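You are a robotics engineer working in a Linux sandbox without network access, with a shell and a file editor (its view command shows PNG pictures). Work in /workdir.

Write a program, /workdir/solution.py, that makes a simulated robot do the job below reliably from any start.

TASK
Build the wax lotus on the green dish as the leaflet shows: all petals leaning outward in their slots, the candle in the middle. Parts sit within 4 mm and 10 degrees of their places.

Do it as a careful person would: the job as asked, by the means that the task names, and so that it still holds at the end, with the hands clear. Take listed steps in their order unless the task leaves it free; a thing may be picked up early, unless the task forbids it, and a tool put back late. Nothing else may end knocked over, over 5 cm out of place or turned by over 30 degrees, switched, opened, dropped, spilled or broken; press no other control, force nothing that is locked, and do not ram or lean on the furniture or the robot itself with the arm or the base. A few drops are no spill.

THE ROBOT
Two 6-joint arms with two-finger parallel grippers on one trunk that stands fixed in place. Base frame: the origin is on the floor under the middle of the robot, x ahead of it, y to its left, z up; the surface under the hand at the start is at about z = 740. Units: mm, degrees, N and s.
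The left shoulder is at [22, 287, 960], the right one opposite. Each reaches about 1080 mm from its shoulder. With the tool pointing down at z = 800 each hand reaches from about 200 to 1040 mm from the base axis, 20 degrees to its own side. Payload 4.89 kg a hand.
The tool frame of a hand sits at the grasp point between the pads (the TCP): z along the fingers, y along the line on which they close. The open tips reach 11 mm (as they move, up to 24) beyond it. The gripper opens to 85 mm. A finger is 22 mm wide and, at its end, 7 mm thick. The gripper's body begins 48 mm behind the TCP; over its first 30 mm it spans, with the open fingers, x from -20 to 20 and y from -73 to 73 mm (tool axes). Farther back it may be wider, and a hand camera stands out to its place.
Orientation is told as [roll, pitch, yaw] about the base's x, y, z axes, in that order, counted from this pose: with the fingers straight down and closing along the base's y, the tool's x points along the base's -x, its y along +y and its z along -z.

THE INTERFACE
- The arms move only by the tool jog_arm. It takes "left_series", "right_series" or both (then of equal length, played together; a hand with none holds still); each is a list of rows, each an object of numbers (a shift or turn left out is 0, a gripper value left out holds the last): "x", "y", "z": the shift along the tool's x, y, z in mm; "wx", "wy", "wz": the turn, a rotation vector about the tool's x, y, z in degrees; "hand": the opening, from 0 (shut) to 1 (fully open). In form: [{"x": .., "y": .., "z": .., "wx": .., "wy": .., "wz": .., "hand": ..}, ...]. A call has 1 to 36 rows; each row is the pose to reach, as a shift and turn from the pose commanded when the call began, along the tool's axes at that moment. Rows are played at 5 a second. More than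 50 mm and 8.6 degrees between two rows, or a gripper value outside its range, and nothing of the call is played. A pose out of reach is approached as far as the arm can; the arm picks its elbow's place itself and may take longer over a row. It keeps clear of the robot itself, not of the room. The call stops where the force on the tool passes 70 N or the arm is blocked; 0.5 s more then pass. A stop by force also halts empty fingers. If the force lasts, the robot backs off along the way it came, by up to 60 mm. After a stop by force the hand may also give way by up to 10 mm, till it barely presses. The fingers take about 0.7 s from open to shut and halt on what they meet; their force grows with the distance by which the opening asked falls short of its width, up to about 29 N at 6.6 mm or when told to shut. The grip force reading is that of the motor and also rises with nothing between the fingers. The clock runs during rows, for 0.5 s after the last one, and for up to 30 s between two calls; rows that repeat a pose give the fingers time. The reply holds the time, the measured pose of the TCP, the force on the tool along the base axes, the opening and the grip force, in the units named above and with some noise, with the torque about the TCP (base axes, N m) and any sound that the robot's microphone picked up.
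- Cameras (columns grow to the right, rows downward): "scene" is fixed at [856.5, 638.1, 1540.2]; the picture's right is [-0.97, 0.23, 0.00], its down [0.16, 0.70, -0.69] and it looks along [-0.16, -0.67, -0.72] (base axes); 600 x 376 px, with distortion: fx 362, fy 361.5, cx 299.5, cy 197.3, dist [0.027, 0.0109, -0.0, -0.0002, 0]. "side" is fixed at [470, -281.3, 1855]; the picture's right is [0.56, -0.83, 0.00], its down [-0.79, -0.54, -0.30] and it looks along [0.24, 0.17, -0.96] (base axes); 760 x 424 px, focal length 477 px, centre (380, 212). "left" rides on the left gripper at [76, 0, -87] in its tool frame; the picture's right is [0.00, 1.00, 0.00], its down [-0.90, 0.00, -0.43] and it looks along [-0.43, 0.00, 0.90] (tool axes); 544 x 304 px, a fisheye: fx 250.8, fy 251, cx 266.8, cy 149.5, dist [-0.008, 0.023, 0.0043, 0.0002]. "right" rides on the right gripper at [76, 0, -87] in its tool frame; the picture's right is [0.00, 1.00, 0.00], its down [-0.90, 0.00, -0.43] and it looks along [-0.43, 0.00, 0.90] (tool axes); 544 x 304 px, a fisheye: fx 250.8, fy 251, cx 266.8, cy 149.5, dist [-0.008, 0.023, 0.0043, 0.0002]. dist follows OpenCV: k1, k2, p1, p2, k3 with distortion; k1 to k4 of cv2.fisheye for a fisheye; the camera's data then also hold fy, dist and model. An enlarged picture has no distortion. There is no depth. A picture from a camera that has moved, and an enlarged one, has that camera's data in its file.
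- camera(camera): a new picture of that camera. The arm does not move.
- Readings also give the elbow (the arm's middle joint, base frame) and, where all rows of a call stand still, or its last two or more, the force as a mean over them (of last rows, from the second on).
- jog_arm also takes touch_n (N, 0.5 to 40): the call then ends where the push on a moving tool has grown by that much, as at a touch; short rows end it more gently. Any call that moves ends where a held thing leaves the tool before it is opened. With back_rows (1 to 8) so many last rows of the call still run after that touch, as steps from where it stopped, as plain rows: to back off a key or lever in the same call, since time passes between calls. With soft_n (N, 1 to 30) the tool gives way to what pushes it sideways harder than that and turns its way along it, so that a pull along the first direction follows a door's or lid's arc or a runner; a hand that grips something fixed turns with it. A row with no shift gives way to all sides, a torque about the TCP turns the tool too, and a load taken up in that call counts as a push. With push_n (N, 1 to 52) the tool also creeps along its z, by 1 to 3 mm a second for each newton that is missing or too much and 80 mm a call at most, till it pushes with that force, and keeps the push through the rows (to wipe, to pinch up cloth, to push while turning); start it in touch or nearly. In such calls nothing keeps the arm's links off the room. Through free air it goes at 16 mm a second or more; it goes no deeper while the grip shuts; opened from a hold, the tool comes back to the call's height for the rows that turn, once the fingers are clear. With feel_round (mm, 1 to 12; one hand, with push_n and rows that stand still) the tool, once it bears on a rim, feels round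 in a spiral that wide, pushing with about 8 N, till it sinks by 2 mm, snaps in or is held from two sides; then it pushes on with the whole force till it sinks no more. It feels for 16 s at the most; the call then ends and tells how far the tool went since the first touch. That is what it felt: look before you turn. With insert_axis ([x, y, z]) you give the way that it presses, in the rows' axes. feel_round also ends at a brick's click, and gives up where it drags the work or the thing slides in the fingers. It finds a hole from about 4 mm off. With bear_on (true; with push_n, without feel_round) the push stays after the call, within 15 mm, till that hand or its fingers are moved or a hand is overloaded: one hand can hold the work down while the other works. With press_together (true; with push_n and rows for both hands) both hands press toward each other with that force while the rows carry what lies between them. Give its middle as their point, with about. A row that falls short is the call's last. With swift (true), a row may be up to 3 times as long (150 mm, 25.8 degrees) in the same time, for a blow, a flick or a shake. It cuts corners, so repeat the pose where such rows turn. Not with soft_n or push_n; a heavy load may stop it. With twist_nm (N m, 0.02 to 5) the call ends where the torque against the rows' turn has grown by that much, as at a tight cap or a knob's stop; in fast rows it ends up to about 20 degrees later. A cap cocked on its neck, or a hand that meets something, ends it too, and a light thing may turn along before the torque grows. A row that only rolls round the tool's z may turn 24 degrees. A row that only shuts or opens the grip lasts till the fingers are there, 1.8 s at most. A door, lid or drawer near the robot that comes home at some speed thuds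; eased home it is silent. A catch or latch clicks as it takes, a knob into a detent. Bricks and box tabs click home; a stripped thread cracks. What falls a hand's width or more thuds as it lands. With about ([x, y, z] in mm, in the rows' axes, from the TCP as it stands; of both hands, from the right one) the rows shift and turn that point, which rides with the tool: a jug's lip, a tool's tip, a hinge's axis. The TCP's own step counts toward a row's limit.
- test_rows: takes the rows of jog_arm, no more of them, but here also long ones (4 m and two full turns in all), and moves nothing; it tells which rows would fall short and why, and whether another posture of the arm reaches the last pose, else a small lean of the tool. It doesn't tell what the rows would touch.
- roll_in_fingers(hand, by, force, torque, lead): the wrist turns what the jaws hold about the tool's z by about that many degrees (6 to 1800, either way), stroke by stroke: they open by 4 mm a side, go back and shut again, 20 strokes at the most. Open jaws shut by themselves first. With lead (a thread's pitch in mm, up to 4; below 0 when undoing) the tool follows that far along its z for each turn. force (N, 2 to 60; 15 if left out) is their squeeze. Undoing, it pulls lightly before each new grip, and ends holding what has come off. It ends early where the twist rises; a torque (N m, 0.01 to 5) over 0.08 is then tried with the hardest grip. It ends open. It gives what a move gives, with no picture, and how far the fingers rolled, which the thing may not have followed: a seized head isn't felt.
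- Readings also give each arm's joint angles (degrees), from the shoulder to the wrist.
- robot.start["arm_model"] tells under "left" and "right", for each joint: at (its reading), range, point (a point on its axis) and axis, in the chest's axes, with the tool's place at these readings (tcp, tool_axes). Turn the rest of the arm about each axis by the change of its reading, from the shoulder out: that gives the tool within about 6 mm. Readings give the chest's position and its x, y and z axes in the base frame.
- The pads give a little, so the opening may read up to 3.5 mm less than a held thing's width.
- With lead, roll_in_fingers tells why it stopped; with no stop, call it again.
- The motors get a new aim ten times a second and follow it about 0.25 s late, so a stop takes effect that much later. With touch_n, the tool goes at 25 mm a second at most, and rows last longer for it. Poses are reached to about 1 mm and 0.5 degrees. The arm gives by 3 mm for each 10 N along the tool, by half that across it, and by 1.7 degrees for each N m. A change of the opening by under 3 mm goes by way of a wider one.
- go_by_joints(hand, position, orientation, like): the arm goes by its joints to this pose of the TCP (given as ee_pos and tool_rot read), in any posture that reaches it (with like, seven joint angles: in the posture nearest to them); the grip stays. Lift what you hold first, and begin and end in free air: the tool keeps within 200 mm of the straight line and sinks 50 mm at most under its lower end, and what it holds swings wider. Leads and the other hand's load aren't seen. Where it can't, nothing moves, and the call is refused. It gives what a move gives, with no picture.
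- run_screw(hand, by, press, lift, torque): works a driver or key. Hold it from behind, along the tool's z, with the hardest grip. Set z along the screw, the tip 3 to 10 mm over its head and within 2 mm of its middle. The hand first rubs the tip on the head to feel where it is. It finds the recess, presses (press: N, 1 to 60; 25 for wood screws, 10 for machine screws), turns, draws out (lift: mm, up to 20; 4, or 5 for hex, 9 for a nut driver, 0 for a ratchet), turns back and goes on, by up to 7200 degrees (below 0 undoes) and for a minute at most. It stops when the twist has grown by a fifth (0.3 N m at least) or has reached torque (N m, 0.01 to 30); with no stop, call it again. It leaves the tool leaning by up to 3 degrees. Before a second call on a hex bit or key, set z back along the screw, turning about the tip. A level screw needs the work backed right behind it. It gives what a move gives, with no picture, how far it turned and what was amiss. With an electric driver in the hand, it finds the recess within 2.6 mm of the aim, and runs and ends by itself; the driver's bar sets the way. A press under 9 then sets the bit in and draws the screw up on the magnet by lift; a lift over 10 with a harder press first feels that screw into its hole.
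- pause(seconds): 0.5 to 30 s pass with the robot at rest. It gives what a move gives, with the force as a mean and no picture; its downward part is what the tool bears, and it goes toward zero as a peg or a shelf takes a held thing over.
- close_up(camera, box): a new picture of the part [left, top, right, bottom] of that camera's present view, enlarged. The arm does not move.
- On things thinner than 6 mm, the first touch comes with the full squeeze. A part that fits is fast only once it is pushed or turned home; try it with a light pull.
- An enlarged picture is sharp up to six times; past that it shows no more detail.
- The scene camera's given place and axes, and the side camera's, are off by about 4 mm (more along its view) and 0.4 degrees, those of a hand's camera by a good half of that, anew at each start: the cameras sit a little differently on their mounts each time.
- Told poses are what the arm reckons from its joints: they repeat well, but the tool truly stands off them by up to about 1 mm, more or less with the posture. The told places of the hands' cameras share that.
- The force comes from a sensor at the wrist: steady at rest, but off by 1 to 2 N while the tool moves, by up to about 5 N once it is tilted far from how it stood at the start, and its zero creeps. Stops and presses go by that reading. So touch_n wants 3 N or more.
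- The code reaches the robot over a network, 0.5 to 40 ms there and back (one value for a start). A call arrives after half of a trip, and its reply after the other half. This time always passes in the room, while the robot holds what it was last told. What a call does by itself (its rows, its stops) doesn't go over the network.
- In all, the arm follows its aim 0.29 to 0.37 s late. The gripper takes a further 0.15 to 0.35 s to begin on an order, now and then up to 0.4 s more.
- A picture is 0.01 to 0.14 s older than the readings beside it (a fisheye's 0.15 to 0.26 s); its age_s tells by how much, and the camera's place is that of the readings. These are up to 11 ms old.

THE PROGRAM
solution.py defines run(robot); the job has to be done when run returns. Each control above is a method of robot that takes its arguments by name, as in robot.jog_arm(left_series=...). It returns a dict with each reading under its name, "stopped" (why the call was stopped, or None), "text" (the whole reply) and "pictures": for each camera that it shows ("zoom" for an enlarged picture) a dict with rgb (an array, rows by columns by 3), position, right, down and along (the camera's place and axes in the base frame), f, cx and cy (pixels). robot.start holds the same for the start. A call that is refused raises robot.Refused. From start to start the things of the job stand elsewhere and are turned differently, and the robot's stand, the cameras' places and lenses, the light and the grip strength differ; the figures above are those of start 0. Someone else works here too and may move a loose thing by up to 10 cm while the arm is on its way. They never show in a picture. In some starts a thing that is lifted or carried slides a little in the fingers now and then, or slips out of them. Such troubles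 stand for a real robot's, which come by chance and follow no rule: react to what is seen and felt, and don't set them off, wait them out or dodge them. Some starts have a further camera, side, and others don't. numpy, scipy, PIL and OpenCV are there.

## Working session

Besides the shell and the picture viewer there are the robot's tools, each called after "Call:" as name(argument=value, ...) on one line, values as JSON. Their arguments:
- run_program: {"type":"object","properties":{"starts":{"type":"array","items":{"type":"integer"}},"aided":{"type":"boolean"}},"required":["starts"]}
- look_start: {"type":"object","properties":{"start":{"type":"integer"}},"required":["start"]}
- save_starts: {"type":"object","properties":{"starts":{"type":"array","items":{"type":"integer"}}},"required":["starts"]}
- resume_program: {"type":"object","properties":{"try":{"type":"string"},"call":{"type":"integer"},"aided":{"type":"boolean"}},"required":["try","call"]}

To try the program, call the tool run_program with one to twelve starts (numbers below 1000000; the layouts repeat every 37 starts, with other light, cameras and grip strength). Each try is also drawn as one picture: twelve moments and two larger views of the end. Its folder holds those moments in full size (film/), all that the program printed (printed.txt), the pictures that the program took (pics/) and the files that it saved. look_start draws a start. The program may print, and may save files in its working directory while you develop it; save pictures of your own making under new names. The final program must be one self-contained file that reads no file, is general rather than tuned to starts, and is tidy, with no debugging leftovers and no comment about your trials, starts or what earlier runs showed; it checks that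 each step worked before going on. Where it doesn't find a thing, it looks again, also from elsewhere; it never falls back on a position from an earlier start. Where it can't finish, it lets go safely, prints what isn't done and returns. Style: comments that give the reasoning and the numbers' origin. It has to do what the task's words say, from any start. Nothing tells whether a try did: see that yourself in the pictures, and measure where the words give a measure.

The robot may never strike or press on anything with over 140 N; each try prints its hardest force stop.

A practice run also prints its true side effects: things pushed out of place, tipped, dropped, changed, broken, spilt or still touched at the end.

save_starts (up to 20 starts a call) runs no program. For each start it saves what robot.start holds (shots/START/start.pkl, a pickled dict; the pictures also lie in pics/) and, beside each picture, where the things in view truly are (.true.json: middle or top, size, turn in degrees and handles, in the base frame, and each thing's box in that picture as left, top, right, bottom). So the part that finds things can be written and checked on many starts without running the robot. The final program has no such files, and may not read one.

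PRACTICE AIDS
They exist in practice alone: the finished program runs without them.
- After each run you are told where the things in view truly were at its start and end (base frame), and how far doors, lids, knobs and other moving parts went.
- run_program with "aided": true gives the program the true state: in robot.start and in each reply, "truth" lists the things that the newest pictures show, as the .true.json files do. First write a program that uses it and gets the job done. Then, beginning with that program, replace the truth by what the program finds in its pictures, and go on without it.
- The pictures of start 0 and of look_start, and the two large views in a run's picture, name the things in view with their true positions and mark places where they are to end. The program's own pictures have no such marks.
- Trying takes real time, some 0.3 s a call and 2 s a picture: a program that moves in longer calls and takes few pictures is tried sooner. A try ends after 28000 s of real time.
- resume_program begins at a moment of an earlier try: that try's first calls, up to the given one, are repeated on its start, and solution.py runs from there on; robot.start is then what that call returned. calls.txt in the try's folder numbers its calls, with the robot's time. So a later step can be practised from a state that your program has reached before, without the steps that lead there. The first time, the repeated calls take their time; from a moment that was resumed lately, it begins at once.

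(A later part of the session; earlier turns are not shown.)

```bash
cd /workdir && cat build.sh && wc -l src/*.py && ls runs | tail -5
```

```text
#!/bin/sh
# ./build.sh [extra python line]  -> debug build;  ./build.sh final -> clean build
cd /workdir
if [ "$1" = final ]; then cat src/head.py src/kin.py src/hand.py src/cam.py src/shapes.py src/dish.py src/find.py src/plan.py src/job.py | grep -v '# DEBUG' > solution.py
else cat src/head.py src/kin.py src/hand.py src/cam.py src/shapes.py src/dish.py src/find.py src/plan.py src/job.py src/debug.py > solution.py; echo "$1" >> solution.py; fi
python -c "import ast;ast.parse(open('solution.py').read())" && wc -l solution.py
    64 src/base.py
   153 src/cam.py
    51 src/debug.py
   119 src/dish.py
    17 src/ex1.py
    20 src/ex2.py
    54 src/ex3.py
    33 src/ex4.py
    29 src/ex5.py
    27 src/ex6.py
    53 src/ex7.py
    25 src/ex8.py
    28 src/exlib.py
   332 src/find.py
    54 src/hand.py
    12 src/head.py
   572 src/job.py
   186 src/kin.py
   339 src/plan.py
   129 src/shapes.py
  2297 total
010_start0
011_start0
012_start0
013_start0
013_start3
```

```bash
cd /workdir && cat src/head.py src/kin.py src/hand.py
```

```text
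import copy
import functools
import heapq
import itertools
import math

import cv2
import numpy as np
from scipy.sparse import csr_matrix
from scipy.spatial import ConvexHull, cKDTree
from scipy.spatial.transform import Rotation

# ---------------------------------------------------------------- geometry helpers
UP = np.array([0., 0., 1.])
DOWN = np.diag([-1., 1., -1.])      # the tool's axes at roll = pitch = yaw = 0


def unit(v):
    return np.asarray(v, float) / np.linalg.norm(v)


def cross(a, b):
    return np.array([a[1] * b[2] - a[2] * b[1], a[2] * b[0] - a[0] * b[2], a[0] * b[1] - a[1] * b[0]])


def turn(vector):
    """Rotation matrix of a rotation vector given in degrees."""
    return cv2.Rodrigues(np.radians(np.asarray(vector, float)))[0]


def turn_of(R):
    return Rotation.from_matrix(R).as_rotvec(degrees=True)


def rot_x(a):
    return turn([a, 0, 0])


def rot_y(a):
    return turn([0, a, 0])


def rot_z(a):
    return turn([0, 0, a])


def angle(a, b):
    return math.degrees(math.acos(max(-1., min(1., float(unit(a) @ unit(b))))))


class Pose:
    """A rigid placement. pose @ pose chains, pose(points) maps points."""

    def __init__(self, R=None, p=(0, 0, 0)):
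        self.R = np.eye(3) if R is None else np.asarray(R, float)
        self.p = np.asarray(p, float)

    def __matmul__(self, other):
        return Pose(self.R @ other.R, self.R @ other.p + self.p)

    def __call__(self, points):
        return np.asarray(points, float) @ self.R.T + self.p

    def inv(self):
        return Pose(self.R.T, -self.R.T @ self.p)

    def shifted(self, d):
        return Pose(self.R, self.p + d)

    def backed(self, d):
        """The same pose, d mm back along its own z."""
        return self.shifted(-d * self.R[:, 2])

    def gap(self, other):
        return np.linalg.norm(self.p - other.p), np.linalg.norm(turn_of(self.R.T @ other.R))


# ---------------------------------------------------------------- the arms
# Link lengths as they follow from the joint points in robot.start["arm_model"].
UPPER, FORE, SIDEWAYS, WRIST, TOOL = 425., 392., 134., 100., 242.
ROLL_LIMIT = 171.                   # the last joint stops at 175 degrees
SPAN = 809.                         # from shoulder to wrist; at 817 mm the elbow is stretched


def tip_reach(width):
    """How far the finger tips stand beyond the TCP: they swing on 57 mm links, from 11 mm to 24 mm."""
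    return 11 + 0.935 * (math.sqrt(57.15 ** 2 - (width / 2 - 4.9) ** 2) - 43.)


class Arm:
    """One arm: its kinematics, and moves given in the base frame."""

    def __init__(self, robot, side):
        self.robot, self.side = robot, side
        self.sign = 1 if side == 'right' else -1
        self.base = np.array(robot.start['chest position']) + robot.start['arm_model'][side]['point'][0]
        self.offset = np.zeros(3)                       # added to told places, so that both arms agree on the dish
        self.read(robot.start)
        self.aim = self.pose
        self.opening = 85.

    def read(self, reply):
        get = lambda name: reply[f'{self.side}_{name}']
        R = Rotation.from_euler('xyz', get('tool_rot'), degrees=True).as_matrix() @ DOWN
        self.pose = Pose(R, get('ee_pos') + self.offset)
        self.width, self.force = get('width'), np.array(get('ft_force'))
        self.reply = reply

    def wrist_axes(self, p, z):
        """For a TCP and tool direction: the wrist's centre, the arm plane's normal, the wrist's cross axis."""
        centre = p - TOOL * z
        d = centre - self.base
        pan = math.atan2(d[1], d[0]) - math.asin(self.sign * SIDEWAYS / max(math.hypot(d[0], d[1]), 2 * SIDEWAYS))
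        normal = np.array([-math.sin(pan), math.cos(pan), 0.])
        return centre, normal, unit(cross(z, normal))

    def roll(self, pose):
        """The last joint's angle, counted about the tool's z."""
        axis = self.wrist_axes(pose.p, pose.R[:, 2])[2]
        return math.degrees(math.atan2(axis @ pose.R[:, 1], -axis @ pose.R[:, 0]))

    def pose_of(self, p, z, roll):
        x = -self.wrist_axes(p, z)[2]
        return Pose(np.c_[x, cross(z, x), z] @ rot_z(roll), p)

    def joints(self, pose):
        """Elbow, two wrist points and wrist centre for a pose, or None where the arm cannot stand so."""
        z = pose.R[:, 2]
        centre, normal, axis = self.wrist_axes(pose.p, z)
        ahead = cross(normal, UP)
        wrist = centre - WRIST * axis
        r, h = (wrist - self.base) @ ahead, wrist[2] - self.base[2]
        span = math.hypot(r, h)
        # Stay off the stretched elbow, the folded elbow, the lined-up wrist and the roll's stop.
        if not 260 < span < SPAN or abs(z @ normal) > 0.88 or abs(self.roll(pose)) > ROLL_LIMIT:
            return None
        lift = math.atan2(h, r) + math.acos((span ** 2 + UPPER ** 2 - FORE ** 2) / (2 * span * UPPER))
        elbow = self.base + UPPER * (math.cos(lift) * ahead + math.sin(lift) * UP) + 7 * self.sign * normal
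        return elbow, wrist - 127 * self.sign * normal, wrist, centre

    def eased(self, pose):
        """The pose, leaning outward just as far as it takes to reach it: a degree gains about 4 mm."""
        for _ in range(5):
            centre, normal, axis = self.wrist_axes(pose.p, pose.R[:, 2])
            way = centre - WRIST * axis - self.base
            excess = np.linalg.norm(way - (way @ normal) * normal) - (SPAN - 0.3)
            if excess < 0.2:
                break
            pose = Pose(turn(-normal * min(excess / 4, 6)) @ pose.R, pose.p)
        return pose

    def line(self, a, b, step=45., spin=8.):
        """Poses from a to b: the TCP goes straight and the roll never passes its stop."""
        roll_a, roll_b = self.roll(a), self.roll(b)
        gap, turned = a.gap(b)
        n = max(1, math.ceil(gap / step), math.ceil(max(turned, abs(roll_b - roll_a) * 0.8) / spin))
        while True:
            poses = [a] + [self.pose_of(a.p + (b.p - a.p) * t, unit(a.R[:, 2] * (1 - t) + b.R[:, 2] * t),
                                        roll_a + (roll_b - roll_a) * t) for t in np.arange(1, n) / n] + [b]
            poses = [self.eased(pose) for pose in poses]
            if max(u.gap(v)[1] for u, v in zip(poses, poses[1:])) <= spin + 0.3:
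                return poses[1:]
            n = math.ceil(n * 1.15)

    def play(self, poses, opening=None, **options):
        """Play poses as rows. Returns why it stopped, or None."""
        if opening is not None:
            self.opening = opening
        while poses:
            rows = []
            for pose in poses[:36]:
                step = self.aim.inv() @ pose
                spin = turn_of(step.R)
                if np.linalg.norm(spin) > 165:      # a rotation vector flips at 180 degrees
                    break
                rows.append(dict(zip(('x', 'y', 'z', 'wx', 'wy', 'wz'), map(float, np.r_[step.p, spin]))))
                if opening is not None:
                    rows[-1]['hand'] = min(1., opening / 85.)
            reply = self.robot.jog_arm(**{self.side + '_series': rows}, **options)
            self.read(reply)
            self.aim, poses = poses[len(rows) - 1], poses[len(rows):]
            off, turned = self.aim.gap(self.pose)
            if reply['stopped'] or off > 12 or turned > 5:
                self.aim = self.pose
                return reply['stopped'] or 'fell short'
        # Rows count from the robot's own aim, which creeps from call to call; at rest the reading tells it.
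        self.aim = self.pose
        return None

    def move(self, *goals, opening=None, step=45., spin=8., rest=2, **options):
        poses = [self.aim]
        for goal in goals:
            if max(goal.gap(poses[-1])) > 0.01 or goal is goals[-1]:
                poses += self.line(poses[-1], goal, step, spin)
        return self.play(poses[1:] + poses[-1:] * rest, opening, **options)

    def grip(self, opening):
        self.play([self.aim] * 3, opening)


@functools.lru_cache(maxsize=None)
def hand_boxes(opening, shut=None):
    """Boxes around the gripper in its tool frame, measured in pictures: their middles and half sizes.

    With shut, they hold all that the fingers sweep between the two widths. The first eight are the fingers."""
    shut = opening if shut is None else shut
    h, g, t, u = opening / 2, shut / 2, tip_reach(shut), tip_reach(opening)
    fingers = [(11, g, h + 7, u - 38, t),                       # pad
               (8, g + 6, h + 13.5, u - 38, t - 4),             # the bar behind it
               (13.5, g + 1, h + 17, u - 50, t - 31),
               (13.5, g + 4, h + 30, u - 56, t - 40),           # knuckle
               (19.5, max(0, g - 12), h + 36 - h / 9, u - 62, t - 46),       # links
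               (19.5, 0, 58 + h / 3, -95, t - 60)]
    boxes = [(-x, x, *sorted((side * y0, side * y1)), z0, z1) for x, y0, y1, z0, z1 in fingers for side in (1, -1)]
    boxes += [(-32, 32, -44, 44, -100, -62), (-42, 42, -42, 42, -190, -95),     # body and flange
              (40, 102, -24, 24, -128, -78), (-85, -35, -25, 25, -130, -80)]    # camera, and the box opposite
    boxes = np.array(boxes, float).reshape(-1, 3, 2)
    return boxes.mean(2), np.ptp(boxes, axis=2) / 2


def box_gap(points, middles, halves):
    """The least distance from points to boxes; below zero for a point inside one."""
    if not len(points):
        return 99.
    d = abs(points.T - middles[:, :, None]) - halves[:, :, None]
    return float((np.linalg.norm(np.maximum(d, 0), axis=1) + np.minimum(d.max(1), 0)).min())


@functools.lru_cache(maxsize=None)
def hand_balls(opening):
    """Balls (x, y, z, radius) around all of the gripper but its fingers."""
    h, t = opening / 2, tip_reach(opening)
    links = [(0, side * y, z, r) for side in (1, -1)
             for y, z, r in ((h + 8, t - 62, 22), (h + 23 - h / 9, t - 60, 22), (38 + h / 3, -72, 27))]
    return np.array(links + [(0, 0, -95, 48), (0, 0, -135, 48), (0, 0, -185, 48), (80, 0, -102, 33), (-60, 0, -105, 36)])


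def arm_balls(arm, pose, opening):
    """Balls around the arm and the gripper's body, or None where the arm cannot stand so."""
    joints = arm.joints(pose)
    if joints is None:
        return None
    elbow, end, wrist, centre = joints
    hand = hand_balls(round(opening))
    # The wrist's housings are 80 mm thick and stand out by 58 mm; the elbow's is 120 mm thick.
    links = [(*(elbow + (end - elbow) * t), 72 if t == 0 else 48) for t in (0, .2, .4, .6, .8)]
    links += [(*end, 60), (*(end + wrist) / 2, 48), (*wrist, 60), (*(wrist + centre) / 2, 48), (*centre, 60)]
    return np.r_[np.c_[pose(hand[:, :3]), hand[:, 3]], links]


def ball_gap(a, b):
    return (np.linalg.norm(a[:, None, :3] - b[:, :3], axis=2) - a[:, 3:] - b[:, 3]).min()
```

```bash
cd /workdir && cat src/job.py | head -420
```

```text
# ---------------------------------------------------------------- a hand with its camera and its load
class Trouble(Exception):
    """A step did not work out."""


class Hand(Arm):
    def __init__(self, robot, side):
        super().__init__(robot, side)
        self.home = Pose(DOWN, [330, -self.sign * 370, 1050])
        self.lens = robot.start['pictures'][side]
        self.mount, self.table, self.other = Pose(), None, None
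        self.part = self.grasp = None                   # what it holds, and how

    def carried(self, pose=None):
        """The held part, with the tool where it is or at a pose."""
        return self.part.at((pose or self.pose) @ self.grasp.settled.inv())

    def hold(self, part, grasp, pose):
        """Note that the part is held by this sort of grasp, and that it now is at this pose."""
        self.part = part
        self.grasp = Grasp(part.kind, grasp.name, pose.inv() @ self.pose, round(max(self.width, 2)), grasp.play)

    def balls(self, pose):
        """Balls around the arm with its fingers and its load, or None where it cannot stand so."""
        balls = arm_balls(self, pose, self.width)
        ends = [(*pose([0, side * (self.width / 2 + 5), 0]), 26) for side in (1, -1)]
        return None if balls is None else np.r_[balls, ends + ([(*self.carried(pose).middle, 48)] if self.part else [])]

    def raised(self, pose):
        """The pose, lifted if need be till the fingers and the load pass over all that stands on the table."""
        low = min(finger_tips(pose, round(self.width)), self.carried(pose).lowest if self.part else NEVER)
        return pose.shifted(UP * max(0, CRUISE - low))

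    def go(self, *goals, **options):
        """A move that is expected to meet nothing."""
        why = self.move(*goals, **options)
        if why or (self.part and self.width < 1):
            raise Trouble(why or 'the part has left the fingers')

    def feel(self, *goals, force=4, step=4):
        """Move slowly until something is touched. Returns how far short of the last goal that was."""
        self.move(*goals, step=step, rest=1, touch_n=force)
        return (goals[-1].p - self.pose.p) @ unit(goals[-1].p - goals[0].p)

    def box_around(self, point, radius):
        """The box that holds a ball in the fisheye's picture, where a ray lands at f times its angle."""
        local = (self.pose @ CAMERA).inv()(point)
        centre = [self.lens['cx'], self.lens['cy']] + self.lens['f'] * math.radians(angle(local, UP)) * unit(local[:2] + 1e-9)
        size = np.array(self.lens['rgb'].shape[1::-1]) - 1
        half = min(self.lens['f'] * radius / np.linalg.norm(local), size[1] / 2)
        centre = np.clip(centre, half, size - half)
        return [int(v) for v in (*(centre - half), *(centre + half))]


def table_colour(picture):
    """The commonest colour in a picture of the table."""
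    pixels = picture['rgb'][::3, ::3].reshape(-1, 3) + 1.
    colour = np.median(pixels, 0)
    for _ in range(3):
        off = np.log(pixels / colour)
        colour = np.median(pixels[(np.ptp(off, axis=1) < 0.12) & (abs(off[:, 1]) < 0.3)], 0)
    return colour


# ---------------------------------------------------------------- the job
class Job:
    def __init__(self, robot):
        self.robot = robot
        self.hands = right, left = Hand(robot, 'right'), Hand(robot, 'left')
        right.other, left.other = left, right
        self.things, self.dish, self.leaflet = [], None, None
        self.borders = (0., 2000., -2000., 2000.)       # open, until they have been seen
        self.doubts = []                                # places where something unexplained was seen
        self.failed = []                                # tool poses of grasps that did not work

    def loose(self, kind=None):
        return [thing for thing in self.things if thing.kind in COUNTS and kind in (None, thing.kind) and thing.slot is None]

    def built(self):
        return [thing for thing in self.things if thing.slot is not None]

    def free_slots(self, kind):
        taken = [thing.slot for thing in self.built() if thing.kind == kind]
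        return [(index, mouth) for index, mouth in enumerate(mouths_of(kind, self.dish.pose)) if index not in taken]

    # ------------------------------------------------------------ getting about
    def clearance(self, hand, poses, room):
        """The least gap that the arm leaves to the room and to the other arm on these poses."""
        other, gap = hand.other.balls(hand.other.pose), NEVER
        for pose in poses:
            balls = hand.balls(hand.eased(pose))
            if balls is None:
                return -NEVER
            gap = min(gap, room.body_gap(balls), NEVER if other is None else ball_gap(balls, other))
        return gap

    def room_for(self, hand):
        return Room([thing for thing in self.things if thing not in (hand.part, hand.other.part)], self.borders)

    def route(self, hand, goal):
        """Poses that lead to a goal: up, across and down; if that is barred, by way of upright poses nearer home."""
        room, start, end = self.room_for(hand), hand.raised(hand.aim), hand.raised(goal)

        def nearer(pose, share, rise):
            p = pose.p + (hand.home.p - pose.p) * share + UP * rise
            return hand.pose_of(p, -UP, hand.roll(pose))

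        ways = [[], *([nearer(a, share, rise) for a in ends] for share, rise in ((0, 0), (0.2, 0), (0, 100), (0.4, 60), (0.7, 0))
                      for ends in ([end], [start], [start, end]))]
        needed = min(15, self.clearance(hand, [end], room) - 1, max(self.clearance(hand, [start], room) - 1, -10))
        best = (-10., None)
        for way in ways:
            stops = [start, *way, end]
            gap = self.clearance(hand, [pose for a, b in zip(stops, stops[1:]) for pose in hand.line(a, b, 30.)], room)
            if gap > best[0]:
                best = (gap, stops)
                if gap >= needed:
                    break
        if best[1] is None:
            raise Trouble('no free way for the arm')
        return best[1] + [goal]

    def travel(self, hand, goal, **options):
        hand.go(*self.route(hand, goal), **options)

    def park(self, hand):
        if hand.aim.gap(hand.home)[0] > 10:
            # The roll is kept within a quarter turn, which keeps the camera off the wall and the trunk.
            self.travel(hand, hand.pose_of(hand.home.p, -UP, float(np.clip(hand.roll(hand.aim), -90, 90))))

    # ------------------------------------------------------------ looking
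    def zoom(self, hand, box):
        picture = self.robot.close_up(camera=hand.side, box=box)['pictures']['zoom']
        if hand.table is None:
            hand.table = table_colour(picture)
        screens = [(each.pose, hand_boxes(round(each.width))) for each in self.hands]
        screens += [leaflet_screen(self.leaflet)] if self.leaflet else []
        return View(picture, hand.table, hand.mount, screens, hand.offset)

    def look(self, hand, point, radius):
        return self.zoom(hand, hand.box_around(point, radius))

    def stand_for(self, hand, point, yaw, slant, distance, above=8.):
        """Go to a viewpoint, or to a like one that the arm can take. Tells whether there was one."""
        room = self.room_for(hand)
        for more, turned in sorted(itertools.product(range(0, 45, 5), (0, -30, 30, -60, 60)), key=lambda o: o[0] + abs(o[1]) / 3):
            pose = viewpoint(point, yaw + turned, slant + more, distance, above)
            if hand.joints(pose) and self.clearance(hand, [pose], room) > 15:
                self.travel(hand, pose, opening=85, rest=3)
                return True
        return False

    def find_dish(self, hand):
        """Roughly where the dish is, from high over the middle of the table, or else from beside that."""
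        for x, y in ((680, -50), (680, -250), (680, 150), (480, -50), (850, -50)):
            if self.stand_for(hand, np.array([x, y, TABLE]), 0, 5, 450, 13):
                near = green_spot(self.zoom(hand, [120, 0, 420, 180]))
                if near is not None:
                    return near
        raise Trouble('the dish was not found')

    def calibrate(self, hand):
        """Four views of the dish's rims tell its pose and how the camera really sits on the hand."""
        near = self.find_dish(hand)
        for shift in (0, 20, -20):
            views = []
            for yaw, slant, distance in ((0, 5, 230), (0, 40, 240), (75, 30, 220), (-75, 30, 220)):
                if self.stand_for(hand, near + 30 * UP, yaw + shift + 25 * hand.sign, slant, distance):
                    views.append(self.look(hand, near + 30 * UP, 85))
            pose = search_dish(views[0], near)
            pose, mount, agreeing = max((fit_dish(views, pose, reaches, calibrate=True)
                                         for reaches in ((3, 2, 1.2, 0.8), (4.5, 3, 2, 1.5, 1.2, 0.8))), key=lambda r: r[2])
            note('calibrated', hand.side, pose.p, turn_of(pose.R)[2], mount.p, turn_of(mount.R), agreeing)  # DEBUG
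            if agreeing > 330:                          # of 516 samples, some 460 agree with a right fit
                break
        else:
            raise Trouble('the dish does not look as expected')
        if self.dish is None:
            self.dish = Thing('green', Pose(pose.R, [*pose.p[:2], TABLE]), dish_shape())
            self.things.append(self.dish)
        hand.mount, hand.offset = mount, hand.offset + self.dish.pose.p - pose.p
        hand.read(hand.reply)
        hand.aim = hand.pose

    def sweep(self, hand, shift=0):
        """Six views that cover this hand's half of the table."""
        self.park(hand.other)
        views = []
        for x, y, slant in ((-200, 130, 0), (30, 130, 5), (270, 130, 22), (270, 360, 22), (30, 360, 5), (-200, 360, 0)):
            point = self.dish.pose.p + [x - shift / 2, -hand.sign * (y + shift), 0]
            if self.stand_for(hand, point, 20 * hand.sign * (y < 200), slant, 400 / math.cos(math.radians(slant)), 5):
                views.append(self.zoom(hand, [122, 0, 412, 280]))
        self.park(hand)
        return views

    def take_stock(self, views):
        """Build the picture of the table anew from views of all of it."""
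        grid = plan_grid(self.dish.pose.p, 480, 680, 4, TABLE)
        if self.leaflet is None:
            self.borders, self.leaflet = find_borders(views, grid), find_leaflet(views, grid)
            for view in views:
                view.screens += [leaflet_screen(self.leaflet)] if self.leaflet else []
        self.things = [self.dish, *self.built(), *find_racks(views, grid + 8 * UP)] + [self.leaflet] * bool(self.leaflet)
        self.doubts = discover([view.behind(self.built()) for view in views], self.things, self.borders)
        print('found', {kind: len(self.loose(kind)) for kind in COUNTS})

    def nearest_hand(self, point):
        return self.hands[int(point[1] > self.dish.pose.p[1] + 50)]

    def search(self, place):
        """Look at a patch of the table from three sides; drop what is gone from it and add what is new."""
        hand, place = self.nearest_hand(place), np.array([*place[:2], TABLE + 15])
        self.park(hand.other)
        views = [self.look(hand, place, 170).behind(self.built()) for yaw, slant in ((0, 0), (50, 25), (-50, 25))
                 if self.stand_for(hand, place, yaw, slant, 340, 10)]
        for part in self.loose():
            if len(best_views(part, views)) > 1:
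                fitted = fit(part, best_views(part, views), (4, 2.5, 1.5, 1))
                part.pose = fitted.on_table()
                if fitted.quality < GOOD:
                    self.things.remove(part)
        discover(views, self.things, self.borders)
        note('searched', place, {kind: len(self.loose(kind)) for kind in COUNTS})  # DEBUG

    def two_views(self, hand, part, hover, opening):
        """A view of a part from the side of the hover pose and one from that pose."""
        room, pivot = self.room_for(hand), Pose(p=part.middle)
        sides = [pivot @ Pose(turn(hover.R @ way * amount)) @ pivot.inv() @ hover.backed(15)
                 for amount in (32, 22) for way in ((1, 0, 0), (-1, 0, 0), (0, 1, 0), (0, -1, 0))]
        # Wide apart is best; on the table, so is looking down steeply. In the air the part's face should show.
        line = lambda pose: unit(part.middle - pose(CAMERA.p))
        worth = lambda pose: angle(line(pose), line(hover)) / 30 - hand.aim.gap(pose)[0] / 2000 + \
            (2 * abs(line(pose) @ part.pose.R @ RESTING[part.kind]) if hand.other.part else -2 * line(pose)[2])
        side = max((pose for pose in sides if self.clearance(hand, [pose], room) > 10), key=worth, default=None)
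        if side is None:
            raise Trouble('no second viewpoint')
        self.travel(hand, side, opening=max(opening, 60), rest=3)
        first = self.look(hand, part.middle, 65)
        hand.go(hover, rest=3)
        others = [thing for thing in self.things if thing is not part and thing.kind != 'paper']
        return [view.behind(others) for view in (first, self.look(hand, part.middle, 65))]

    def find_again(self, part, views):
        """Refresh a lying part's pose from new views. It may have been nudged, or taken for its mirror image."""
        best = fit(part, views, (6, 4, 2.5, 1.5, 1))
        if best.quality < 0.75:
            others = [thing for thing in self.things if thing is not part]
            for view in views:
                for _, middle, blob in blobs(part.kind, view, others, self.borders):
                    rival = np.linalg.norm((middle - part.middle)[:2]) < 50 and identify(part.kind, view, blob, views)
                    if rival and rival.quality > best.quality + 0.03 and not any(overlap(rival, other) for other in others):
                        best = rival
        snap('found', best, part)  # DEBUG
        if best.quality < GOOD:
            raise Trouble(f'the {part.kind} part is not where it was')
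        part.pose = (right_way_up(best) if part.kind == 'candle' else best).on_table()

    def find_held(self, hand, views, spread, starts=(0,)):
        """Fit the part that a hand holds, about its place between the pads, from starts turned about the closing line."""
        part = hand.carried()
        part.colour = 'pale' if part.kind == 'white' else part.kind
        pads = hand.pose @ Pose(p=[0, 0, tip_reach(hand.width) - 7])
        reaches = [reach for reach in (6, 4, 2.5, 1.5, 1, 0.7) if reach <= 2 * spread[0]]
        best = None
        for start in starts:
            trial = fit(part.at(pads @ Pose(rot_y(start)) @ pads.inv() @ part.pose), views, reaches, spread, pads.R, pads.p)
            best = trial if best is None or trial.quality > best.quality + 0.02 else best
            if best.quality > 0.72:
                break
        snap('held', best, part)  # DEBUG
        if best.quality < 0.4:
            raise Trouble(f'the {part.kind} part is not seen in the hand')
        hand.hold(hand.part, hand.grasp, best.pose)
        return best.quality

    # ------------------------------------------------------------ handling
    def close_on(self, hand, part, grasp):
        """From the hover pose onto a part. Where that fails, the hand is back at that pose, empty."""
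        pose = part.pose @ grasp.pose
        hand.go(pose.backed(min(HOVER, max(50, (pose.p - hand.aim.p) @ pose.R[:, 2]))), pose.backed(36), opening=grasp.opening, step=30)
        short = hand.feel(pose.backed(35), pose)
        if short < 3:
            if short > 0.7:
                hand.move(hand.aim.backed(0.4), rest=1)         # lets the finger tips slide freely over the table
            hand.grip(0)
            note('closed', grasp.name, short, hand.width, grasp.width, hand.force)  # DEBUG
            if max(1, grasp.width - 4) < hand.width < grasp.width + 4:
                hand.hold(part, grasp, hand.pose @ grasp.settled.inv())
                return
            hand.grip(grasp.opening)
        self.failed.append(pose)
        hand.move(hand.aim.backed(30), pose.backed(HOVER), step=20)
        raise Trouble(f'the grasp on the {part.kind} part failed')

    def let_go(self, hand, opening, back=70):
        hand.grip(opening)
        hand.part = None
        hand.go(hand.aim.backed(25), hand.aim.backed(back), step=12, rest=3)

    def pick(self, part, choose):
        """Look at a part closely and lift it, by the hand and grasp that choose(planner, hands) rates best."""
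        _, hand, grasp = choose(Planner(self, part), self.hands)
        if hand is None:
            raise Trouble(f'no grasp for the {part.kind} part')
        self.park(hand.other)
        self.find_again(part, self.two_views(hand, part, (part.pose @ grasp.pose).backed(HOVER), grasp.opening))
        cost, _, grasp = choose(Planner(self, part), [hand])
        if grasp is None:
            raise Trouble(f'no grasp for the {part.kind} part')
        hover = (part.pose @ grasp.pose).backed(HOVER)
        note('pick', part.kind, part.middle, hand.side, grasp.name, 'cost', cost, 'tilt', tilt_of(hover), 'theta', tilt_of(grasp.pose))  # DEBUG
        if hover.gap(hand.aim)[1] > 25:
            self.travel(hand, hover)
        self.close_on(hand, part, grasp)
        if hand.feel(hand.aim, hand.aim.shifted(25 * UP), force=8) > 3:
            self.failed.append(part.pose @ grasp.pose)
            self.let_go(hand, grasp.opening, HOVER)
            raise Trouble(f'the {part.kind} part does not come up')
        hand.go(hand.raised(hand.aim), step=25, rest=3)
        return hand

    def pass_over(self, giver):
        """Give the held part to the other hand, which measures it first. Returns that hand."""
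        part, taker = giver.part, giver.other
        for _ in range(3):
            cost, grasp, pose = Planner(self, part).best_meeting(giver, giver.grasp)
            note('meeting', cost, grasp and grasp.name, grasp and tilt_of(grasp.pose))  # DEBUG
            if grasp is None:
                break
            self.travel(giver, pose @ giver.grasp.settled)
            part.pose = giver.carried().pose
            views = self.two_views(taker, part, (part.pose @ grasp.pose).backed(HOVER), grasp.opening)
            self.find_held(giver, views, (4, 3, 4, 8, 15, 8), (0, -20, 20, -45, 45, -75, 75))
            part.pose = giver.carried().pose
            if gap_between(giver.grasp, grasp) > 1 and Planner(self, part).meeting_cost(giver, giver.grasp, grasp, part.pose) < NEVER:
                self.close_on(taker, part, grasp)
                self.let_go(giver, giver.grasp.opening + 2, 90)
                middle = taker.carried().middle
                views = [self.look(hand, middle, 55) for hand in (taker, giver)]
                self.find_held(taker, views, (3, 1, 3, 6, 6, 6, 1.5, 1.5, 1.5), (0, -12, 12))
                self.park(giver)
                return taker
            self.park(taker)
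        raise Trouble(f'no way to pass the {part.kind} part over')

    def aim_at(self, hand, index, spin, resting=False):
        """From one picture, measure the held part and the dish. Returns the slot's mouth as this arm reckons it.

        When the part rests on the slot's rim, that gives its height, which a single picture tells least well."""
        kind = hand.part.kind
        view = self.look(hand, hand.carried().pose([0, 0, 15]), 70)
        dish = fit_dish([view.behind(self.built() + [hand.carried()])], self.dish.pose, (2.5, 1.5, 0.8), (1.2, 1.2, 0.7, 0.3))
        note('dish', dish[0].p - self.dish.pose.p, dish[2])  # DEBUG
        mouth = mouths_of(kind, dish[0])[index] @ spin
        self.find_held(hand, [view.behind(self.built() + [self.dish])], (1.5, 0.5, 1.5, 1.5, 4, 2), (0, -12, 12))
        part = hand.carried()
        if resting:
            ray = unit(part.pose.p - view.pose.p)
            hand.hold(hand.part, hand.grasp, part.pose.shifted(ray * np.clip((mouth.p - part.pose.p)[2] / ray[2], -4, 4)))
        note('aim', (mouth.inv() @ hand.carried().pose).p, turn_of((mouth.inv() @ hand.carried().pose).R))  # DEBUG
        return mouth

    def set_in(self, hand, index, mouth):
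        """Set the held part into a slot, let go, and check it."""
        part, kind = hand.part, hand.part.kind
        spin = mouths_of(kind, self.dish.pose)[index].inv() @ mouth
        at = lambda height, x=0., y=0.: mouth @ Pose(p=[x, y, height]) @ hand.grasp.settled
        depth = lambda: -mouth.inv()(hand.carried().pose.p)[2]
        self.travel(hand, at(60))
        hand.go(at(30), step=10, rest=3)
        mouth = self.aim_at(hand, index, spin)
        if hand.feel(at(30), at(4)) > 3:
            note('touched on the way down', depth())  # DEBUG
        # The play in a slot is 1.5 mm each way, so after the measured place those one step around it are tried.
        for x, y in ((0, 0), (0, 0), (0, 1.5), (0, -1.5), (2, 0), (-2, 0), (0, 3), (0, -3)):
            hand.feel(at(3, x, y), at(-SINK[kind] - 3, x, y), force=5, step=2)
            note('down', x, y, depth(), hand.force)  # DEBUG
            if 0.8 < depth() < SINK[kind] - 1:
                hand.feel(hand.aim, hand.aim.shifted(-UP * (SINK[kind] + 2 - depth())), force=10, step=1.5)
                note('again', depth(), hand.force)  # DEBUG
            if depth() > SINK[kind] - 3 or hand.width < 1:
                break
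            mouth = self.aim_at(hand, index, spin, resting=depth() < 3.5)
            hand.go(hand.aim.shifted(UP * max(2, depth() + 3)), step=3, rest=1)
        else:
            raise Trouble(f'the {kind} part does not go into its slot')
        self.let_go(hand, hand.grasp.release)
        part.pose, part.slot = seated(kind, mouths_of(kind, self.dish.pose)[index]), index
        if not self.sits_well(part, [self.look(hand, part.middle, 65)]):
            self.inspect([part])

    def sits_well(self, part, views):
        """Whether the views show a part where it belongs."""
        place = part.at(part.pose)
        place.colour = 'pale' if part.kind == 'white' else part.kind
        views = [view.behind([thing for thing in self.built() if thing is not part] + [self.dish]) for view in views]
        found = fit(place, views, (3, 2, 1.2), (1.5, 1.5, 1.5, 5, 5, 5), place.pose.R, place.pose(6 * UP))
        snap('seated', found, place)  # DEBUG
        off, turned = found.pose.gap(place.pose)
        return found.quality > 0.45 and off < 3.5 and turned < 9

    def inspect(self, parts):
        """Look at the flower from three sides. A part that is not in its place counts as loose again."""
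        hand, middle = min(self.hands, key=lambda hand: hand.aim.gap(self.dish.pose)[0]), self.dish.pose.p + 60 * UP
        self.park(hand.other)
        views = [self.look(hand, middle, 130) for yaw, slant in ((0, 0), (70, 30), (-70, 30))
                 if self.stand_for(hand, middle, yaw + 25 * hand.sign, slant, 290, 10)]
        wrong = [part for part in parts if not self.sits_well(part, views)]
        for part in wrong:
            part.slot = None
        if wrong:
            raise Trouble(f'{len(wrong)} part(s) not in place')

    def put_down(self, hand):
        """Lay the held part on a free patch of the table."""
        part = hand.part
        pose = Planner(self, part).best_spot(hand, hand.grasp)
        if pose is None:
```

```bash
cd /workdir && sed -n '420,600p' src/job.py && cat src/debug.py
```

```text
        if pose is None:
            raise Trouble('no free patch on the table')
        self.travel(hand, pose.shifted(45 * UP))
        short = hand.feel(hand.aim, pose.shifted(-5 * UP))
        note('put down', pose.p, short)  # DEBUG
        part.pose = hand.carried().pose
        self.let_go(hand, hand.grasp.opening + 4)

    def move_aside(self, part):
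        print(f'laying a {part.kind} part down elsewhere')
        part.moves += 1
        self.put_down(self.pick(part, Planner.best_pick))

    def draw_out(self, part):
        """Press lightly on a part with the shut fingers and draw it away from what hems it in."""
        print(f'drawing a {part.kind} part into the open')
        part.moves += 1
        hand, pose, _ = Planner(self, part).best_drag(self.hands)
        if hand is None:
            raise Trouble(f'the {part.kind} part is out of reach')
        self.park(hand.other)
        self.find_again(part, self.two_views(hand, part, pose.backed(HOVER), 60))
        if Planner(self, part).best_pick([hand])[0] > 5:
            _, pose, shift = Planner(self, part).best_drag([hand])
            if pose is None:
                raise Trouble(f'the {part.kind} part is out of reach')
            self.travel(hand, pose.backed(80), opening=0)
            hand.go(pose.backed(25), step=20)
            if hand.feel(hand.aim, pose.backed(-12), force=3, step=3) < 20:
                note('drag', part.middle, shift, hand.pose.p - pose.p)  # DEBUG
                hand.move(hand.aim.shifted(shift), step=3, push_n=3)
                note('dragged', hand.pose.p - pose.p, hand.force)  # DEBUG
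            hand.go(hand.aim.backed(40), step=15)
            self.search(part.middle + shift / 2)

    def build_in(self, part):
        hand = self.pick(part, Planner.best_plan)
        if hand.grasp.name in ('edges', 'tip', 'top'):
            self.find_held(hand, [self.look(hand, hand.carried().middle, 60)], (2.5, 0.6, 2.5, 3, 8, 4), (0, -20, 20, -45, 45))
        for _ in range(3):
            cost, index, mouth = Planner(self, part).best_slot(hand, hand.grasp)
            if cost < 6 and hand.grasp.name in ('edges', 'tip', 'top'):
                note('slot', index, cost)  # DEBUG
                self.set_in(hand, index, mouth)
                print(f'{part.kind} part {len(self.built())} is in place')
                return
            hand = self.pass_over(hand)
        raise Trouble(f'no slot within reach for the {part.kind} part')

    # ------------------------------------------------------------ the order of things
    def in_the_way(self, part):
        """Whether a part that is needed later would touch the red petals, or be hard to get once they stand."""
        ring = [Thing('red', seated('red', mouth)) for _, mouth in self.free_slots('red')]
        if not ring or part.kind == 'red' or np.linalg.norm((part.middle - self.dish.pose.p)[:2]) > 210:
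            return False
        room = Room(ring, self.borders)
        return room.part_gap(part.cloud) < 8 or room.covers(part) or \
            Planner(self, part, ring).best_pick(self.hands)[0] > Planner(self, part).best_pick(self.hands)[0] + 1

    def next_move(self, kind):
        """What to do next towards this kind: a method, and the part to apply it to. Parts near the dish go first."""
        distance = lambda part: np.linalg.norm((part.middle - self.dish.pose.p)[:2])
        options = []
        for part in sorted(self.loose(), key=distance):
            aside = part.kind != kind
            if not aside or (part.moves < 3 and self.in_the_way(part)):
                planner = Planner(self, part)
                cost = (planner.best_pick if aside else planner.best_plan)(self.hands)[0] + 5 * planner.room.covers(part)
                options.append((cost - 3 * part.moves, self.move_aside if aside else self.build_in, part))
                if options[-1][0] < (5.5 if aside else 7.5):
                    return options[-1][1:]
                if aside:
                    break
        # Only hard cases are left. Lay the part down anew, or first take away what lies next to it, or draw it out.
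        cost, method, part = options[-1] if aside else min(options, key=lambda option: option[0])
        room = Room([part], self.borders)
        for other in sorted(self.loose(), key=lambda other: (other is not part, room.part_gap(other.cloud))):
            planner = Planner(self, other)
            if room.part_gap(other.cloud) < 20 and other.moves < 3 and not planner.room.covers(other) and \
                    planner.best_pick(self.hands)[0] < 5.5:
                return self.move_aside, other
        return (method if cost < 9 else self.draw_out), part

    def recover(self, places):
        """After a trouble: empty the hands, and look anew where things may have changed."""
        for hand in sorted(self.hands, key=lambda hand: hand.part is not None):
            if hand.part:
                hand.grip(0)
                places.append(hand.pose.p)
                if hand.width > 1:
                    hand.go(hand.raised(hand.aim), step=8)
                    self.put_down(hand)
                    places[-1] = hand.pose.p
                else:
                    self.things.remove(hand.part)
                    hand.part = None
            self.park(hand)
        for place in places:
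            self.search(place)

    def look_for(self, kind, round):
        """Look for missing parts: where something unexplained was seen, and then over the whole table again."""
        while self.doubts and not self.loose(kind):
            seen, place = self.doubts.pop()
            if seen == kind:
                self.doubts = [doubt for doubt in self.doubts if np.linalg.norm(doubt[1] - place) > 80]
                self.search(place)
        if not self.loose(kind):
            self.take_stock([view for hand in self.hands for view in self.sweep(hand, (40, -40, 0)[round % 3])])

    def build(self):
        views = []
        for hand in self.hands:
            self.park(hand.other)
            self.calibrate(hand)
            views += self.sweep(hand)
        self.take_stock(views)
        troubles, searches, places = 0, 0, None
        while troubles < 40 and searches < 6:
            part = None
            try:
                if places is not None:
                    self.recover(places)
                    places = None
                kind = next((kind for kind in COUNTS if self.free_slots(kind)), None)
                if kind is None:
                    self.inspect(self.built())
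                    return
                move = self.loose(kind) and self.next_move(kind)
                if move:
                    method, part = move
                    place = part.middle
                    method(part)
                else:
                    searches += 1
                    self.things = [thing for thing in self.things if thing not in self.loose(kind)]
                    self.look_for(kind, searches)
            except (Trouble, self.robot.Refused) as trouble:
                print('trouble:', str(trouble)[:120])
                troubles += 1
                places = [place] if part else []


def run(robot):
    job = Job(robot)
    try:
        job.build()
    except Trouble as trouble:
        print('trouble:', trouble)
    for hand in job.hands:
        job.park(hand)
    missing = {kind: len(job.free_slots(kind)) for kind in COUNTS if job.free_slots(kind)} if job.dish else COUNTS
    print(f'not done, parts missing from the dish: {missing}' if missing else 'the lotus is built')


import pickle, time, traceback, builtins, os
LOG, T0, JOB = [], time.time(), []
np.set_printoptions(precision=1, suppress=True, linewidth=200)
def _f(x): return f'{x:.2f}' if isinstance(x, (float, np.floating)) else str(x)
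def note(*a):
    t = max(h.reply['t'] for h in JOB[0].hands) if JOB else 0
    with open('log.txt', 'a') as f: f.write(f'{t:6.0f} {time.time() - T0:5.0f} c{CALLS[0]} ' + ' '.join(map(_f, a)) + '\n')
def print(*a):
    note('##', *a)
    if not str(a[0]).endswith('in place') or 'trouble' in str(a[0]): builtins.print(*a)
def snap(tag, found, before):
    d = before.pose.inv() @ found.pose
    ids = [v.id for v in found.views]
    note(tag, found.kind, 'q', found.quality, 'views', ids, 'moved', d.p, turn_of(d.R), 'up', found.pose.R[2] * 10, 'low', found.lowest - TABLE)
    dump(('fit', tag, found.kind, found.colour, (found.pose.R, found.pose.p), (before.pose.R, before.pose.p), found.quality, ids, [v.pose.p for v in found.views]))
def dump(entry):
    with open('log.pkl', 'ab') as f: pickle.dump(entry, f)
_zoom, _init, _run, CALLS = Job.zoom, Job.__init__, run, [0]
def zoom(self, hand, box):
    v = _zoom(self, hand, box); v.id = len(LOG); LOG.append(0)
    pic = {k: x for k, x in v.picture.items() if k != 'rgb'}
    dump(('view', v.id, hand.side, cv2.imencode('.png', v.picture['rgb'])[1], pic, hand.table, (hand.mount.R, hand.mount.p), hand.offset,
          [(h.pose.R, h.pose.p, h.width) for h in self.hands], [(t.kind, t.pose.R, t.pose.p, t.slot, len(t.shape.vertices)) for t in self.things], self.borders))
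    return v
def init(self, robot):
    _init(self, robot); JOB[:] = [self]
Job.zoom, Job.__init__ = zoom, init
class Counted:
    def __init__(self, robot): self._r = robot
    def __getattr__(self, name):
        x = getattr(self._r, name)
        if name not in ('jog_arm', 'close_up', 'camera', 'pause'): return x
        def call(**k):
            CALLS[0] += 1; r = x(**k)
            if r.get('stopped') and 'touch_n' not in k: note('STOP', r['stopped'][:200])
            extra = [l for l in r['text'].split('\n') if any(w in l for w in ('sound', 'hear', 'thud', 'click', 'crack'))]
            if extra: note('SOUND', extra)
            return r
        return call
def run(robot):
    if 'LIMIT' in globals():
        _set = Job.build_in
        def limited(self, part):
            if len(self.built()) >= LIMIT: raise SystemError('limit')
            _set(self, part)
        Job.build_in = limited
    try: _run(Counted(robot))
    except Exception: builtins.print(traceback.format_exc()[-900:]); note(traceback.format_exc())
    builtins.print('built', len(JOB[0].built()), 'real', round(time.time() - T0), 'cpu', round(time.process_time()))
```

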